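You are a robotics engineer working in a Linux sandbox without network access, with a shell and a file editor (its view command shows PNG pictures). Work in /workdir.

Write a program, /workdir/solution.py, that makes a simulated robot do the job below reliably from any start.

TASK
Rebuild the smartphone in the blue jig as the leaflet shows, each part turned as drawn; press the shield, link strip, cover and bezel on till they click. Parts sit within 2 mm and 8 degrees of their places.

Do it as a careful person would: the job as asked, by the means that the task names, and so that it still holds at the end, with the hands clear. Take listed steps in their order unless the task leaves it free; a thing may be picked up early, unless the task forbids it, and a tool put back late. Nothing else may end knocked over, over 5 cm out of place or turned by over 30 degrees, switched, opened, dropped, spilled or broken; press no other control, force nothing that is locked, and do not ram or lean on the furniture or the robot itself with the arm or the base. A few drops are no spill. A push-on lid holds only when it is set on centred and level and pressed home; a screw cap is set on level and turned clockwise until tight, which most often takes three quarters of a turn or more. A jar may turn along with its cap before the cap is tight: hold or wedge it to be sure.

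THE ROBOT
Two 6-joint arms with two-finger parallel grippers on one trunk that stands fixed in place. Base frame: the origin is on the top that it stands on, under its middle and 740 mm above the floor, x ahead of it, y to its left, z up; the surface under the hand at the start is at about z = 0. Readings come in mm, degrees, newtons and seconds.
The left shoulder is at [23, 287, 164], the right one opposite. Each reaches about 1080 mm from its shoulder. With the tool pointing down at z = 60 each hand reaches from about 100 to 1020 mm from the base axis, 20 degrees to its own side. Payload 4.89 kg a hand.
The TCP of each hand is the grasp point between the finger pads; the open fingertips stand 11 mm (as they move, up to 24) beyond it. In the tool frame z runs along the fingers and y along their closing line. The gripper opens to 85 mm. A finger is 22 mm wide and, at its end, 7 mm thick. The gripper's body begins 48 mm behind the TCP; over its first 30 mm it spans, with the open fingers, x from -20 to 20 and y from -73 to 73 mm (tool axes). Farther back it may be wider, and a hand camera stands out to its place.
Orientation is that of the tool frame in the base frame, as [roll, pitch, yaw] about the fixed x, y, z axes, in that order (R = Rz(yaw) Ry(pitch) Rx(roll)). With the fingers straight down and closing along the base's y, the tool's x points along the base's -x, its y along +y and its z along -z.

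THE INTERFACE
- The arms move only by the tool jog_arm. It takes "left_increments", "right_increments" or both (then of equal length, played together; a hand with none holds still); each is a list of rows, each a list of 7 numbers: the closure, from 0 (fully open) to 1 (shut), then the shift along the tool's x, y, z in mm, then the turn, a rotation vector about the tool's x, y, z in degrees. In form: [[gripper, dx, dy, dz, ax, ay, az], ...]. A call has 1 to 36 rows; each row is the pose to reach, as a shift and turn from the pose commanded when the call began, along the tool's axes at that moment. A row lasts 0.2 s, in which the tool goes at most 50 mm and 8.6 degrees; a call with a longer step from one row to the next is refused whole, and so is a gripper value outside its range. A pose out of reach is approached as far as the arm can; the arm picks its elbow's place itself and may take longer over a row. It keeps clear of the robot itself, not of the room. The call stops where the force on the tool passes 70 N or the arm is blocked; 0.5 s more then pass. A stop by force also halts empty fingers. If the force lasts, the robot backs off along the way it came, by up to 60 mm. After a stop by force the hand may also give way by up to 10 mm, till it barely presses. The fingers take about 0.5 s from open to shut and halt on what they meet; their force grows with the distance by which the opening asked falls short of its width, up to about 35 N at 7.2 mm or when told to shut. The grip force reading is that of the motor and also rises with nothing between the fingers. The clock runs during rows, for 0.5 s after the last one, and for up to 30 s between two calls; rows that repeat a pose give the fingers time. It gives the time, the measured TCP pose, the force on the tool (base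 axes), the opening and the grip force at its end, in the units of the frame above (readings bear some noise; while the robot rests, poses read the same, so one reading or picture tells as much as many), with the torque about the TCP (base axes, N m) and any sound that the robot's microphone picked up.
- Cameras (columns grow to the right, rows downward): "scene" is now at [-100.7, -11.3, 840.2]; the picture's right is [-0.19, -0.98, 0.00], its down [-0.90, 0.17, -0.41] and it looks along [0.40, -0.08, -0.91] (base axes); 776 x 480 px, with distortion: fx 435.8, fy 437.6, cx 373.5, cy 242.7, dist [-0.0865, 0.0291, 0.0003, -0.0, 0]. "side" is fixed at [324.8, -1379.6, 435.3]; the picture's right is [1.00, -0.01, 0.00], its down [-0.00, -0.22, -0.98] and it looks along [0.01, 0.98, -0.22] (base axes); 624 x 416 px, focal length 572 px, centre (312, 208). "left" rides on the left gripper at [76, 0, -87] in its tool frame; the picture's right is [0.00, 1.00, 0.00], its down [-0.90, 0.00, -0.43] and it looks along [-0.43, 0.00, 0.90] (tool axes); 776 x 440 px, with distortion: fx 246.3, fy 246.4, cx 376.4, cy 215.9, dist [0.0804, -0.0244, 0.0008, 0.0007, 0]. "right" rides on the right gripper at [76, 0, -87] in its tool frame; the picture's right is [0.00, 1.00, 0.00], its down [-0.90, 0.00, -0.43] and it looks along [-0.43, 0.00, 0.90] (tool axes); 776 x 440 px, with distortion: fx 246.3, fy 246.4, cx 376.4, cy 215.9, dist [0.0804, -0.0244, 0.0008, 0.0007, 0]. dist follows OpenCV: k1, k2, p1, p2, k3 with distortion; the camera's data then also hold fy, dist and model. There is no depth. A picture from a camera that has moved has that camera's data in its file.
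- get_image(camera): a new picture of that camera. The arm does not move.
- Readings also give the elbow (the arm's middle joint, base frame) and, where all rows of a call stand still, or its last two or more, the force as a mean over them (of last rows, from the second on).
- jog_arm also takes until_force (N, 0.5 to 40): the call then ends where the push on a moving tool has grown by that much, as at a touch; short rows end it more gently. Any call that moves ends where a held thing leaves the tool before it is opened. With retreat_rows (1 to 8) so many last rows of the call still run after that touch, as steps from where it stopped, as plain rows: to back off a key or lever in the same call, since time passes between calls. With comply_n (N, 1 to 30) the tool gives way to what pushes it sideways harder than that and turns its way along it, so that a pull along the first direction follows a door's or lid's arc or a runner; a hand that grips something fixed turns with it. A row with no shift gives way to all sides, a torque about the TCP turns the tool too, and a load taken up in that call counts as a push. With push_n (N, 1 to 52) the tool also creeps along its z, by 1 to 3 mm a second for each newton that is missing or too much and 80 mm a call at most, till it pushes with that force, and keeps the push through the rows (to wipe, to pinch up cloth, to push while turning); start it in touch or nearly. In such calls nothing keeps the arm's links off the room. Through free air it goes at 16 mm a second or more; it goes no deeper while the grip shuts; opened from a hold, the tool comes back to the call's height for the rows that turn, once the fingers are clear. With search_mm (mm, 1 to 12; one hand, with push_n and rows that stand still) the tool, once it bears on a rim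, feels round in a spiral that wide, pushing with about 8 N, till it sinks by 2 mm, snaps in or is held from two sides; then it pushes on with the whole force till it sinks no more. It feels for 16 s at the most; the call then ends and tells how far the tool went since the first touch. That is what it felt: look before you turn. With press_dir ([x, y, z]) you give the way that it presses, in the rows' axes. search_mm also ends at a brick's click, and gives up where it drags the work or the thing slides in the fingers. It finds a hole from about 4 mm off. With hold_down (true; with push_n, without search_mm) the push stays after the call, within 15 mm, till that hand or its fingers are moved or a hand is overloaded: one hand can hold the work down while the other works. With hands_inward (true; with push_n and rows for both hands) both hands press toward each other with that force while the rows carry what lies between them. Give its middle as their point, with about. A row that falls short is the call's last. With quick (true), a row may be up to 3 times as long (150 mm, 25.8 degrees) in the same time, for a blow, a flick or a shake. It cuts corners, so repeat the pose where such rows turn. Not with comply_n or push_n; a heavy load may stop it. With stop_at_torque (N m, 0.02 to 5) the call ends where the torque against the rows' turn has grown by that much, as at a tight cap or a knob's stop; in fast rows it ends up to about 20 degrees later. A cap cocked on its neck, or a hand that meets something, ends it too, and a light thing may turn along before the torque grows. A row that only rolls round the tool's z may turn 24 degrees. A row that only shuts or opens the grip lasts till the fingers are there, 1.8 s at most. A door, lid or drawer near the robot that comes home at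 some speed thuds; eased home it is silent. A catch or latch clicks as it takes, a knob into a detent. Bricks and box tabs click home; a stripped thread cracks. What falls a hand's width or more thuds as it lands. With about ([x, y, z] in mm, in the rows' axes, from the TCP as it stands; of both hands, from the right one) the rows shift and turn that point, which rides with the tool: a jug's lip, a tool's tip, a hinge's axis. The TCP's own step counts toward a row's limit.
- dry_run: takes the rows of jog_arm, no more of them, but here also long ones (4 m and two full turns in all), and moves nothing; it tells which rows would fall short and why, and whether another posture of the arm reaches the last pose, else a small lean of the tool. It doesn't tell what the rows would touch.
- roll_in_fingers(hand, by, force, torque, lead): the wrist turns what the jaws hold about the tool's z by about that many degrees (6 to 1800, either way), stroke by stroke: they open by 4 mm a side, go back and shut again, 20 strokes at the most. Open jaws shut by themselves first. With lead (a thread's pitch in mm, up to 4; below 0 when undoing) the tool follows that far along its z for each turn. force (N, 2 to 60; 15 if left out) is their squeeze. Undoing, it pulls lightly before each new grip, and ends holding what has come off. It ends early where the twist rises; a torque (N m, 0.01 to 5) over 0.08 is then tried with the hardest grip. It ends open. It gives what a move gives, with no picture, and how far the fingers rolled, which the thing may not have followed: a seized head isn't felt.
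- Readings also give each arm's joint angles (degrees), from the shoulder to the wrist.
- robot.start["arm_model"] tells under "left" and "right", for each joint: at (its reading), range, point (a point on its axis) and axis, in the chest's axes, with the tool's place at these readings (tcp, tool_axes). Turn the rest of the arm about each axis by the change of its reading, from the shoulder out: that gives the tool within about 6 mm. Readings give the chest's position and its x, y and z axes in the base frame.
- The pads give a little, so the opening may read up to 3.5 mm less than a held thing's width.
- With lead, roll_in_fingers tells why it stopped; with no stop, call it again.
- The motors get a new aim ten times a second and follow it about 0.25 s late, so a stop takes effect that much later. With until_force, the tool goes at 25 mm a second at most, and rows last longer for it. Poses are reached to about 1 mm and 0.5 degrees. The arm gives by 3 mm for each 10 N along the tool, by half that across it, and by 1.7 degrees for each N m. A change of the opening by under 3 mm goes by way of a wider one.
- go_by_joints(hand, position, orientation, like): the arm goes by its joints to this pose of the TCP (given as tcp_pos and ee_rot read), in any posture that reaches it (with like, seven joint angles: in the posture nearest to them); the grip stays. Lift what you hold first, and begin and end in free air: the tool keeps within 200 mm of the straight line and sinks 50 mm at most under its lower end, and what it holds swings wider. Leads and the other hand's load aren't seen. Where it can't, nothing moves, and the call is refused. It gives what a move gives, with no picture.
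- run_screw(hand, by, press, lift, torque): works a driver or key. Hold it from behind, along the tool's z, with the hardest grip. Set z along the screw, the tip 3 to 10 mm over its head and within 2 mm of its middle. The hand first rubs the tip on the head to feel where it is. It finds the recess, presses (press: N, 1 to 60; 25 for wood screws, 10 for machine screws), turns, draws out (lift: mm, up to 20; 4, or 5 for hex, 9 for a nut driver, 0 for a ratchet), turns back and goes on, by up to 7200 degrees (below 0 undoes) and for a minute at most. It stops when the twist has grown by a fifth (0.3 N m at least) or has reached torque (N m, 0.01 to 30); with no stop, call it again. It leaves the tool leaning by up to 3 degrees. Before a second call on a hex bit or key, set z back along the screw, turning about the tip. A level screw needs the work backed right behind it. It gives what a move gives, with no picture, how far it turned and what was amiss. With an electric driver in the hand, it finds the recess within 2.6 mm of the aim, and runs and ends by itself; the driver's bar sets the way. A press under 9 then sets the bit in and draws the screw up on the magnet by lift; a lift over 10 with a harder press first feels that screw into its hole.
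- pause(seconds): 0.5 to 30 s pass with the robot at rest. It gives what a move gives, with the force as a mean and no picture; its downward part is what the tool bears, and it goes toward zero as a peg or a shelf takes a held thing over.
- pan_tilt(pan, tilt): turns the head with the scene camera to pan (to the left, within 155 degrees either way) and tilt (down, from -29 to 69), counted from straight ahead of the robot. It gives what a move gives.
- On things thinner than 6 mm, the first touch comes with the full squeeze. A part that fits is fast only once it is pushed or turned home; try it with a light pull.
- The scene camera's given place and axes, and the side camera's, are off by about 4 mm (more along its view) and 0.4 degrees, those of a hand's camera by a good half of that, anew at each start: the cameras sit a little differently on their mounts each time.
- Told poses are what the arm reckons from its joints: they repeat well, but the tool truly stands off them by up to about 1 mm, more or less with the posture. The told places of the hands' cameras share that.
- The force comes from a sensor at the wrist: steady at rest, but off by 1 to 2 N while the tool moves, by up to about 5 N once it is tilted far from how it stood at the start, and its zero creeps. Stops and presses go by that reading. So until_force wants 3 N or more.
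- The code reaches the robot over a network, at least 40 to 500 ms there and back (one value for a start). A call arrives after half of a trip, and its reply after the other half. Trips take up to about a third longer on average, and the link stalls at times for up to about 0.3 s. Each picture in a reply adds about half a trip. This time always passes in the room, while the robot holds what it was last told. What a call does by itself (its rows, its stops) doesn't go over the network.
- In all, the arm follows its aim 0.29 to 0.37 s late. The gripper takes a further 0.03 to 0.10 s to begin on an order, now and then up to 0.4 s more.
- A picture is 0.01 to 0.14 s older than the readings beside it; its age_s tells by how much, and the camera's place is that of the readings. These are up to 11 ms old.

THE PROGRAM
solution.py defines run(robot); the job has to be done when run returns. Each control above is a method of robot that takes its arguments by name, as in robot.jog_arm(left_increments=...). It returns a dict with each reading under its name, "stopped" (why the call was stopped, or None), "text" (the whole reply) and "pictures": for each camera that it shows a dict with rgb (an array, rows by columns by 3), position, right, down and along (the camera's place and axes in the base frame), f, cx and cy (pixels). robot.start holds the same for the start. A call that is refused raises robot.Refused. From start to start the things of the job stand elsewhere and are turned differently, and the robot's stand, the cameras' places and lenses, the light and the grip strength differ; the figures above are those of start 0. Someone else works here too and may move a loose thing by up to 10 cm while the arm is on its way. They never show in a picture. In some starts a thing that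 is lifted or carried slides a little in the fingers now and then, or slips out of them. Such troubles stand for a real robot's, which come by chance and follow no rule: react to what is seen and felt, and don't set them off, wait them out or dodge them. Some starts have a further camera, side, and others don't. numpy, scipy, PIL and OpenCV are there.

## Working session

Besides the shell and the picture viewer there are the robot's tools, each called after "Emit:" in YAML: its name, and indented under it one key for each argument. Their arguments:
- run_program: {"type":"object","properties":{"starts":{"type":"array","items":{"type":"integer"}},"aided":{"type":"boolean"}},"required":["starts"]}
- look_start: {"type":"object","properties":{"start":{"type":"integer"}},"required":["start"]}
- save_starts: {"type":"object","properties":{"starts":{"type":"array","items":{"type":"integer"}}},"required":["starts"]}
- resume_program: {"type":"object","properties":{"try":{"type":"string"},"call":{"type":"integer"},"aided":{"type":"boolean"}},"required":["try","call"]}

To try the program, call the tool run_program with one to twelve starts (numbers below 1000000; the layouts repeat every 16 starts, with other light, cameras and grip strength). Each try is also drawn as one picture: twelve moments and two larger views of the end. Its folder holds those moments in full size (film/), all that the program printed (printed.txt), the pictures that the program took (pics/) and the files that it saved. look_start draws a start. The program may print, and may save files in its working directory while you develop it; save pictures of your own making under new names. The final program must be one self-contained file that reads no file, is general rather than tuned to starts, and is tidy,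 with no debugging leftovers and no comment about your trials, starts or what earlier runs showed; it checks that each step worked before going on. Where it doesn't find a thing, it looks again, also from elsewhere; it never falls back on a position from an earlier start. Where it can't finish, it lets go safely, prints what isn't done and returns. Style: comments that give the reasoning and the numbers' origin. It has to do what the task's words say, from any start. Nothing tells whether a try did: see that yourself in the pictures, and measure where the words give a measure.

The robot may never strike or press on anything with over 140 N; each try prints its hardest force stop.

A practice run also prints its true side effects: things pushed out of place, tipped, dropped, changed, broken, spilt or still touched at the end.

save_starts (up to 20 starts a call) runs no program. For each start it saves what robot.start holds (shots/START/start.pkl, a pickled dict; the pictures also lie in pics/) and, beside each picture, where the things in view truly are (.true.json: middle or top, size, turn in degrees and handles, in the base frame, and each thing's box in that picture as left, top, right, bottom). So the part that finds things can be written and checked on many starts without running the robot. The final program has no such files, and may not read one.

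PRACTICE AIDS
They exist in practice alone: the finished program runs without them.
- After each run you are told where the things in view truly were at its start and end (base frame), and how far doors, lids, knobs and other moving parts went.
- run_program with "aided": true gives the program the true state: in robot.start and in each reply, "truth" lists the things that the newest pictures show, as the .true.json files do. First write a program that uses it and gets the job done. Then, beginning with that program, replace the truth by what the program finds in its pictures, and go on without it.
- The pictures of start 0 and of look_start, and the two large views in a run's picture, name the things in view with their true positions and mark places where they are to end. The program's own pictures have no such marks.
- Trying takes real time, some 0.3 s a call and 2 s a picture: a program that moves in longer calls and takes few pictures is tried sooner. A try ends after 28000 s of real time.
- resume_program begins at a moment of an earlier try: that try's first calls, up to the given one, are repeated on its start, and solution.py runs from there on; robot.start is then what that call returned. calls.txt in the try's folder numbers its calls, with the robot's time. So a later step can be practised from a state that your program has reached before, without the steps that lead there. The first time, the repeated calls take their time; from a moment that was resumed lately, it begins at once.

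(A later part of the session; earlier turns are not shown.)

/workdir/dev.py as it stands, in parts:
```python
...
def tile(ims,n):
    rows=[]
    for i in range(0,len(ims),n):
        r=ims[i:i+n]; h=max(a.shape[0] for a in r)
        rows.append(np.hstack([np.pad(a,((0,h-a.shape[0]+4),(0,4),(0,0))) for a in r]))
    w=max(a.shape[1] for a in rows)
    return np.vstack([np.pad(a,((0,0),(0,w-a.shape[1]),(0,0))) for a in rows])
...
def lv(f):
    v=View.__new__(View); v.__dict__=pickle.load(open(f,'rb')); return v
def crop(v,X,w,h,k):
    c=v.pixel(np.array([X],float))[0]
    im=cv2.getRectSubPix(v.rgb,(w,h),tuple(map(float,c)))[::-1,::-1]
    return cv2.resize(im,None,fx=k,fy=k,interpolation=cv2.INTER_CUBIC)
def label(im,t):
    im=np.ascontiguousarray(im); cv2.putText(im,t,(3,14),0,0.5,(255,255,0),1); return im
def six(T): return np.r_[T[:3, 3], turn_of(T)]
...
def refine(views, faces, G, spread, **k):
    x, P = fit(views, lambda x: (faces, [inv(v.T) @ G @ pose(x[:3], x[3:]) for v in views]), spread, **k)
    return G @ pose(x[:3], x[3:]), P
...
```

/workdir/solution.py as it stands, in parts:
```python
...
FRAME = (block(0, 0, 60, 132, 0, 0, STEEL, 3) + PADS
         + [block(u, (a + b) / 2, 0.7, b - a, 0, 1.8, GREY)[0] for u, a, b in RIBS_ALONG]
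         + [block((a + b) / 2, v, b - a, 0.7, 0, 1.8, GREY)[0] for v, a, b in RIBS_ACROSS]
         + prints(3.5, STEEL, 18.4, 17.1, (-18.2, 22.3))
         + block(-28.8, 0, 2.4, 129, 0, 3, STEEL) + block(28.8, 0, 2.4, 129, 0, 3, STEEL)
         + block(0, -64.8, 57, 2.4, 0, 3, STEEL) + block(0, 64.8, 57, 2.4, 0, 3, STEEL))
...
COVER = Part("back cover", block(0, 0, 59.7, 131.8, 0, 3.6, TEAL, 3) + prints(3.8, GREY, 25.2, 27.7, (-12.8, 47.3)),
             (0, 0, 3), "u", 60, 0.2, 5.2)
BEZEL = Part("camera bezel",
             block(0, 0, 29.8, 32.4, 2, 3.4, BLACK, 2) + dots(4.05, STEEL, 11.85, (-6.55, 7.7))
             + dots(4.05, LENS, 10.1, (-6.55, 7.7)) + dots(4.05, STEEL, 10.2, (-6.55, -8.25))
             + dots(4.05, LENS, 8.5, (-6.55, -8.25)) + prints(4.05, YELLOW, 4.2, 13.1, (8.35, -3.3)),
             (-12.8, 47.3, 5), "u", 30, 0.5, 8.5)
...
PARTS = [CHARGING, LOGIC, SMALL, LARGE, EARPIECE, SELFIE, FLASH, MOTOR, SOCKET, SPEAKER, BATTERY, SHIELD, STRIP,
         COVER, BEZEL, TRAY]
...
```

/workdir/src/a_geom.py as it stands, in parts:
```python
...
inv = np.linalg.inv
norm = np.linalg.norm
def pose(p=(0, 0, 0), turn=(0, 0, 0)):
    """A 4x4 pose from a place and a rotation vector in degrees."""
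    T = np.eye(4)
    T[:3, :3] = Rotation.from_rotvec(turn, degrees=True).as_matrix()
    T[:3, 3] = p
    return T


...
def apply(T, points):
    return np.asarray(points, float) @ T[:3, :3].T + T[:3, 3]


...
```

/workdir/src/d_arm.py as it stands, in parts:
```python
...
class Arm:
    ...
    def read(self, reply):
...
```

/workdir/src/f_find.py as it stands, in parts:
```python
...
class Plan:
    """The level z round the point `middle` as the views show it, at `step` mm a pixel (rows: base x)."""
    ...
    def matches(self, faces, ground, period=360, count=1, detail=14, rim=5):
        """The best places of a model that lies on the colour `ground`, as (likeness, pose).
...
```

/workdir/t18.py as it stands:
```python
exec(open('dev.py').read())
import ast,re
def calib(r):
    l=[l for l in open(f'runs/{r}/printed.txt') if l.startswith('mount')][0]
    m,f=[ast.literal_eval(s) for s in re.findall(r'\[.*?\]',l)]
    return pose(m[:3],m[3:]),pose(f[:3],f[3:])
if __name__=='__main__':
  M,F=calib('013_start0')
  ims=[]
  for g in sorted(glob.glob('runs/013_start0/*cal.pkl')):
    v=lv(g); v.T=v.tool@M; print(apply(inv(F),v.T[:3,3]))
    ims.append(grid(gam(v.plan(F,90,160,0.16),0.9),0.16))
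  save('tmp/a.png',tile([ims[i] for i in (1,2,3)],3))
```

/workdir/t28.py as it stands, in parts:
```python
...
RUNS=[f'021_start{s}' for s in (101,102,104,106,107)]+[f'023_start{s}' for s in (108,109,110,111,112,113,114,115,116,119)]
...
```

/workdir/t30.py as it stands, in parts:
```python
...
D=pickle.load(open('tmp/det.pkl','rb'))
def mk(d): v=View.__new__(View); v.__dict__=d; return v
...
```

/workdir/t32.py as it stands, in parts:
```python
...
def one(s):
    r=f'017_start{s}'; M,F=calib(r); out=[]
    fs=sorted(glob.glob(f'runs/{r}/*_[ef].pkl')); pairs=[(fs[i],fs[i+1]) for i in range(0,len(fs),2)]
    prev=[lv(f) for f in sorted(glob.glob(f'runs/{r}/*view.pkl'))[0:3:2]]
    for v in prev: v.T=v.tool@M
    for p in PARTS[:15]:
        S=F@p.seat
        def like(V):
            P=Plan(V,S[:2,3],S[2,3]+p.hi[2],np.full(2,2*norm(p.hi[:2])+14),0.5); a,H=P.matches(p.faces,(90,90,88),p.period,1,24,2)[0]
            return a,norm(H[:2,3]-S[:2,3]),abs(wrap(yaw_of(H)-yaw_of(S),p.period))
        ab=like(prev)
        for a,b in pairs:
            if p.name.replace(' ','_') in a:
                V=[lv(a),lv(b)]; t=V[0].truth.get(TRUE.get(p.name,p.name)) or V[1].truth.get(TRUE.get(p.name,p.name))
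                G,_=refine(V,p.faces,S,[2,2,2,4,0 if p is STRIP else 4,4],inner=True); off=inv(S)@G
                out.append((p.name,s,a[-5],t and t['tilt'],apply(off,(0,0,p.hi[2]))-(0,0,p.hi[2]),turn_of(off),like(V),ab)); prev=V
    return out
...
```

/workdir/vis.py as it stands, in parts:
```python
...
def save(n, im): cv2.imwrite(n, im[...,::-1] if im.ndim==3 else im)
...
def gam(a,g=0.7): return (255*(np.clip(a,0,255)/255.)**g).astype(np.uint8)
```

```bash
cd /workdir; cat > t33.py <<'E'
from t18 import *
from multiprocessing import Pool
cv2.setNumThreads(1)
def one(s):
    r=f'017_start{s}'; M,F=calib(r); out=[]
    fs=sorted(glob.glob(f'runs/{r}/*_[ef].pkl')); pairs=[(fs[i],fs[i+1]) for i in range(0,len(fs),2)]
    prev=[lv(f) for f in sorted(glob.glob(f'runs/{r}/*view.pkl'))[0:3:2]]
    for v in prev: v.T=v.tool@M
    def f(V): 
        t=time.time(); G,_=refine(V,FRAME,F,[.5,.5,0,0,0,.5],blurs=(1,.8,.8)); return six(inv(F)@G)[[0,1,5]],time.time()-t
    out.append(('cal',)+f(prev)); done=[]
    for a,b in pairs:
        p=[p for p in PARTS if p.name.replace(' ','_') in a][0]
        if p in (COVER,BEZEL): break
        if p not in done: done.append(p)
        V=[lv(a),lv(b)]
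        for v in V:
            for q in done: v.hidden.append(apply(F@q.seat,[(x,y,z) for x in (q.lo[0]-1,q.hi[0]+1) for y in (q.lo[1]-1,q.hi[1]+1) for z in (0,q.hi[2]+1)]))
        out.append((p.name[:8]+a[-5],)+f(V))
    return out
for o in Pool(2).map(one,(0,16,32,48)):
    print(' | '.join(f'{n} {x[0]:.2f} {x[1]:.2f} {x[2]:.2f}' for n,x,t in o), o[-1][2]); print()
E
time python3 t33.py
```

```text
cal -0.05 0.01 -0.03 | charginge 0.35 0.15 -0.01 | logic boe 0.16 -0.09 -0.02 | small cae 0.40 -0.31 -0.03 | large cae 0.07 0.02 0.01 | large caf 0.28 -0.19 -0.04 | large caf 0.24 -0.27 0.00 | earpiecee 0.17 -0.33 -0.00 | selfie ce 0.14 -0.45 -0.05 | flashe 0.41 -0.44 -0.00 | vibratioe 0.54 -0.41 -0.08 | headphone 0.19 -0.40 -0.15 | headphonf 0.56 -0.34 -0.12 | loudspeae 0.63 -0.13 -0.07 | batterye 0.11 -0.16 -0.09 | batteryf 0.23 -0.30 -0.05 | batteryf 0.22 0.41 -0.13 | batteryf 0.37 0.42 -0.07 | steel she -0.32 0.20 -0.26 | steel shf -0.08 -0.11 -0.22 | link stre -0.15 -0.19 -0.16 | link strf 0.03 -0.02 -0.17 0.7787373065948486

cal 0.01 0.16 0.02 | charginge 0.01 0.09 0.03 | logic boe 0.08 0.08 0.02 | logic bof 0.27 0.03 0.04 | small cae 0.23 0.19 -0.01 | large cae 0.20 0.04 -0.05 | earpiecee 0.23 0.12 -0.05 | selfie ce 0.06 0.06 -0.01 | selfie cf -0.00 0.18 0.05 | selfie cf -0.00 0.34 0.01 | selfie cf -0.12 0.24 0.06 | flashe 0.26 0.25 0.13 | vibratioe 0.10 0.12 0.07 | headphone 0.08 0.24 0.04 | headphonf -0.20 0.14 -0.11 | headphonf -0.38 0.13 -0.13 | headphonf -0.38 0.24 -0.17 | loudspeae -0.23 0.45 -0.13 | loudspeaf -0.26 0.51 -0.14 | batterye -0.42 0.42 -0.13 | steel she -0.10 0.50 -0.24 | steel shf -0.08 0.32 -0.05 | link stre 0.15 0.16 -0.01 | link strf 0.08 0.38 0.15 0.896873950958252

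cal -0.01 -0.09 -0.01 | charginge 0.09 -0.02 0.01 | logic boe -0.11 0.01 -0.04 | logic bof 0.26 0.26 -0.06 | small cae 0.32 0.33 -0.06 | large cae 0.10 0.20 -0.07 | earpiecee 0.31 0.24 -0.02 | earpiecef 0.14 0.31 -0.09 | selfie ce 0.31 0.30 -0.04 | flashe 0.30 0.16 0.03 | flashf 0.19 0.22 -0.09 | flashf 0.26 0.31 -0.06 | flashf 0.26 0.30 -0.07 | vibratioe 0.34 0.35 -0.12 | headphone 0.07 0.28 -0.07 | loudspeae 0.21 0.52 -0.09 | batterye 0.07 0.45 0.00 | batteryf 0.21 0.36 0.03 | steel she 0.10 0.39 -0.01 | steel shf 0.07 0.29 0.04 | link stre 0.06 0.31 0.01 | link strf 0.13 0.26 0.01 1.1799192428588867

cal -0.00 0.01 -0.04 | charginge -0.00 0.03 -0.03 | chargingf 0.34 -0.24 0.08 | chargingf -0.02 0.39 0.01 | logic boe 0.15 0.35 0.05 | small cae 0.07 0.27 -0.03 | large cae 0.07 0.26 -0.06 | earpiecee -0.06 0.35 -0.08 | selfie ce 0.06 0.33 -0.09 | selfie cf -0.01 0.33 -0.03 | selfie cf -0.32 0.09 0.06 | flashe -0.11 0.10 0.05 | vibratioe -0.24 0.10 0.04 | headphone -0.39 0.10 0.05 | headphonf 0.15 0.23 0.08 | loudspeae 0.06 -0.08 0.03 | loudspeaf 0.06 0.24 0.10 | batterye 0.09 0.26 0.10 | steel she -0.20 0.20 0.11 | steel shf 0.04 0.32 0.09 | link stre -0.00 0.15 -0.20 | link strf 0.16 -0.26 0.10 0.3216989040374756

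real	0m51.906s
user	1m40.819s
sys	0m1.801s
```

```bash
cd /workdir; cat > t34.py <<'E'
from t30 import *
def one(r):
    t=time.time(); M=np.full((16,16),np.nan)
    for i,q in enumerate(PARTS):
        if q.name not in D[r]['G']: continue
        G=D[r]['G'][q.name]; v=mk(D[r]['A'][q.name]); R=norm(q.hi[:2]); P=Plan([v],G[:2,3],17,np.full(2,2*R+40),0.7)
        ground=np.median(P.rgb[P.known],0)
        for j,p in enumerate(PARTS):
            if not 0.5<norm(p.hi[:2])/R<2: continue
            M[i,j]=P.matches(p.faces,ground,p.period,1,20,3)[0][0]
    return M
if __name__=='__main__':
    t=time.time(); M=np.array(Pool(2).map(one,RUNS)); print(time.time()-t)
    import warnings; warnings.simplefilter('ignore')
    for i,p in enumerate(PARTS):
        d=M[:,i,i][:,None]-M[:,i,:]; d[:,i]=9; k=np.nanargmin(np.nanmin(d,0))
        o=np.nanmax(M[:,:,i],0); o[i]=0; k2=np.nanargmax(o)
        print(f'{p.name:17s} true {np.nanmin(M[:,i,i]):.2f} {np.nanmedian(M[:,i,i]):.2f} least lead {np.nanmin(d):.2f} over {PARTS[k].name:17s} | on other {o[k2]:.2f} {PARTS[k2].name}')
E
time python3 t34.py
cat > t35.py <<'E'
exec(open('dev.py').read())
fs=sorted(glob.glob('runs/020_start0/*.pkl')); print([f.split('/')[-1] for f in fs])
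F=pose([326.948, -79.708, 22.7],[0,0,-89.994])
ims=[label(gam(crop(lv(f),apply(F,(-31,22,1)),80,60,5),0.8),f.split('/')[-1]) for f in fs[-7:]]
save('tmp/a.png',tile(ims,4))
E
python3 t35.py
```

```text
163.73547410964966
charging board    true 0.66 0.73 least lead 0.08 over link strip        | on other 0.56 steel shield
logic board       true 0.71 0.80 least lead 0.15 over link strip        | on other 0.59 camera bezel
small camera      true 0.75 0.86 least lead 0.29 over vibration motor   | on other 0.58 headphone socket
large camera      true 0.84 0.88 least lead 0.25 over vibration motor   | on other 0.53 small camera
earpiece          true 0.83 0.89 least lead 0.27 over loudspeaker       | on other 0.75 loudspeaker
selfie camera     true 0.85 0.90 least lead 0.33 over SIM tray          | on other 0.58 SIM tray
flash             true 0.90 0.93 least lead 0.22 over SIM tray          | on other 0.69 SIM tray
vibration motor   true 0.80 0.87 least lead 0.31 over headphone socket  | on other 0.60 large camera
headphone socket  true 0.81 0.88 least lead 0.30 over small camera      | on other 0.67 SIM tray
loudspeaker       true 0.78 0.88 least lead 0.08 over earpiece          | on other 0.70 steel shield
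battery           true 0.70 0.80 least lead 0.14 over link strip        | on other 0.61 link strip
steel shield      true 0.66 0.74 least lead -0.04 over loudspeaker       | on other 0.55 logic board
link strip        true 0.85 0.89 least lead 0.30 over battery           | on other 0.65 charging board
back cover        true 0.67 0.74 least lead 0.15 over link strip        | on other 0.39 link strip
camera bezel      true 0.77 0.85 least lead 0.15 over SIM tray          | on other 0.67 SIM tray
SIM tray          true 0.76 0.89 least lead 0.13 over headphone socket  | on other 0.71 flash
['001_SIM_tray_a.pkl', '002_SIM_tray_b.pkl', '003_SIM_tray_c.pkl', '004_pre.pkl', '005_in.pkl', '006_open.pkl', '007_behind.pkl', '008_end.pkl', '009_end.pkl', '010_SIM_tray.pkl', '011_SIM_tray.pkl']
real	2m44.962s
user	5m7.761s
sys	0m1.063s
```

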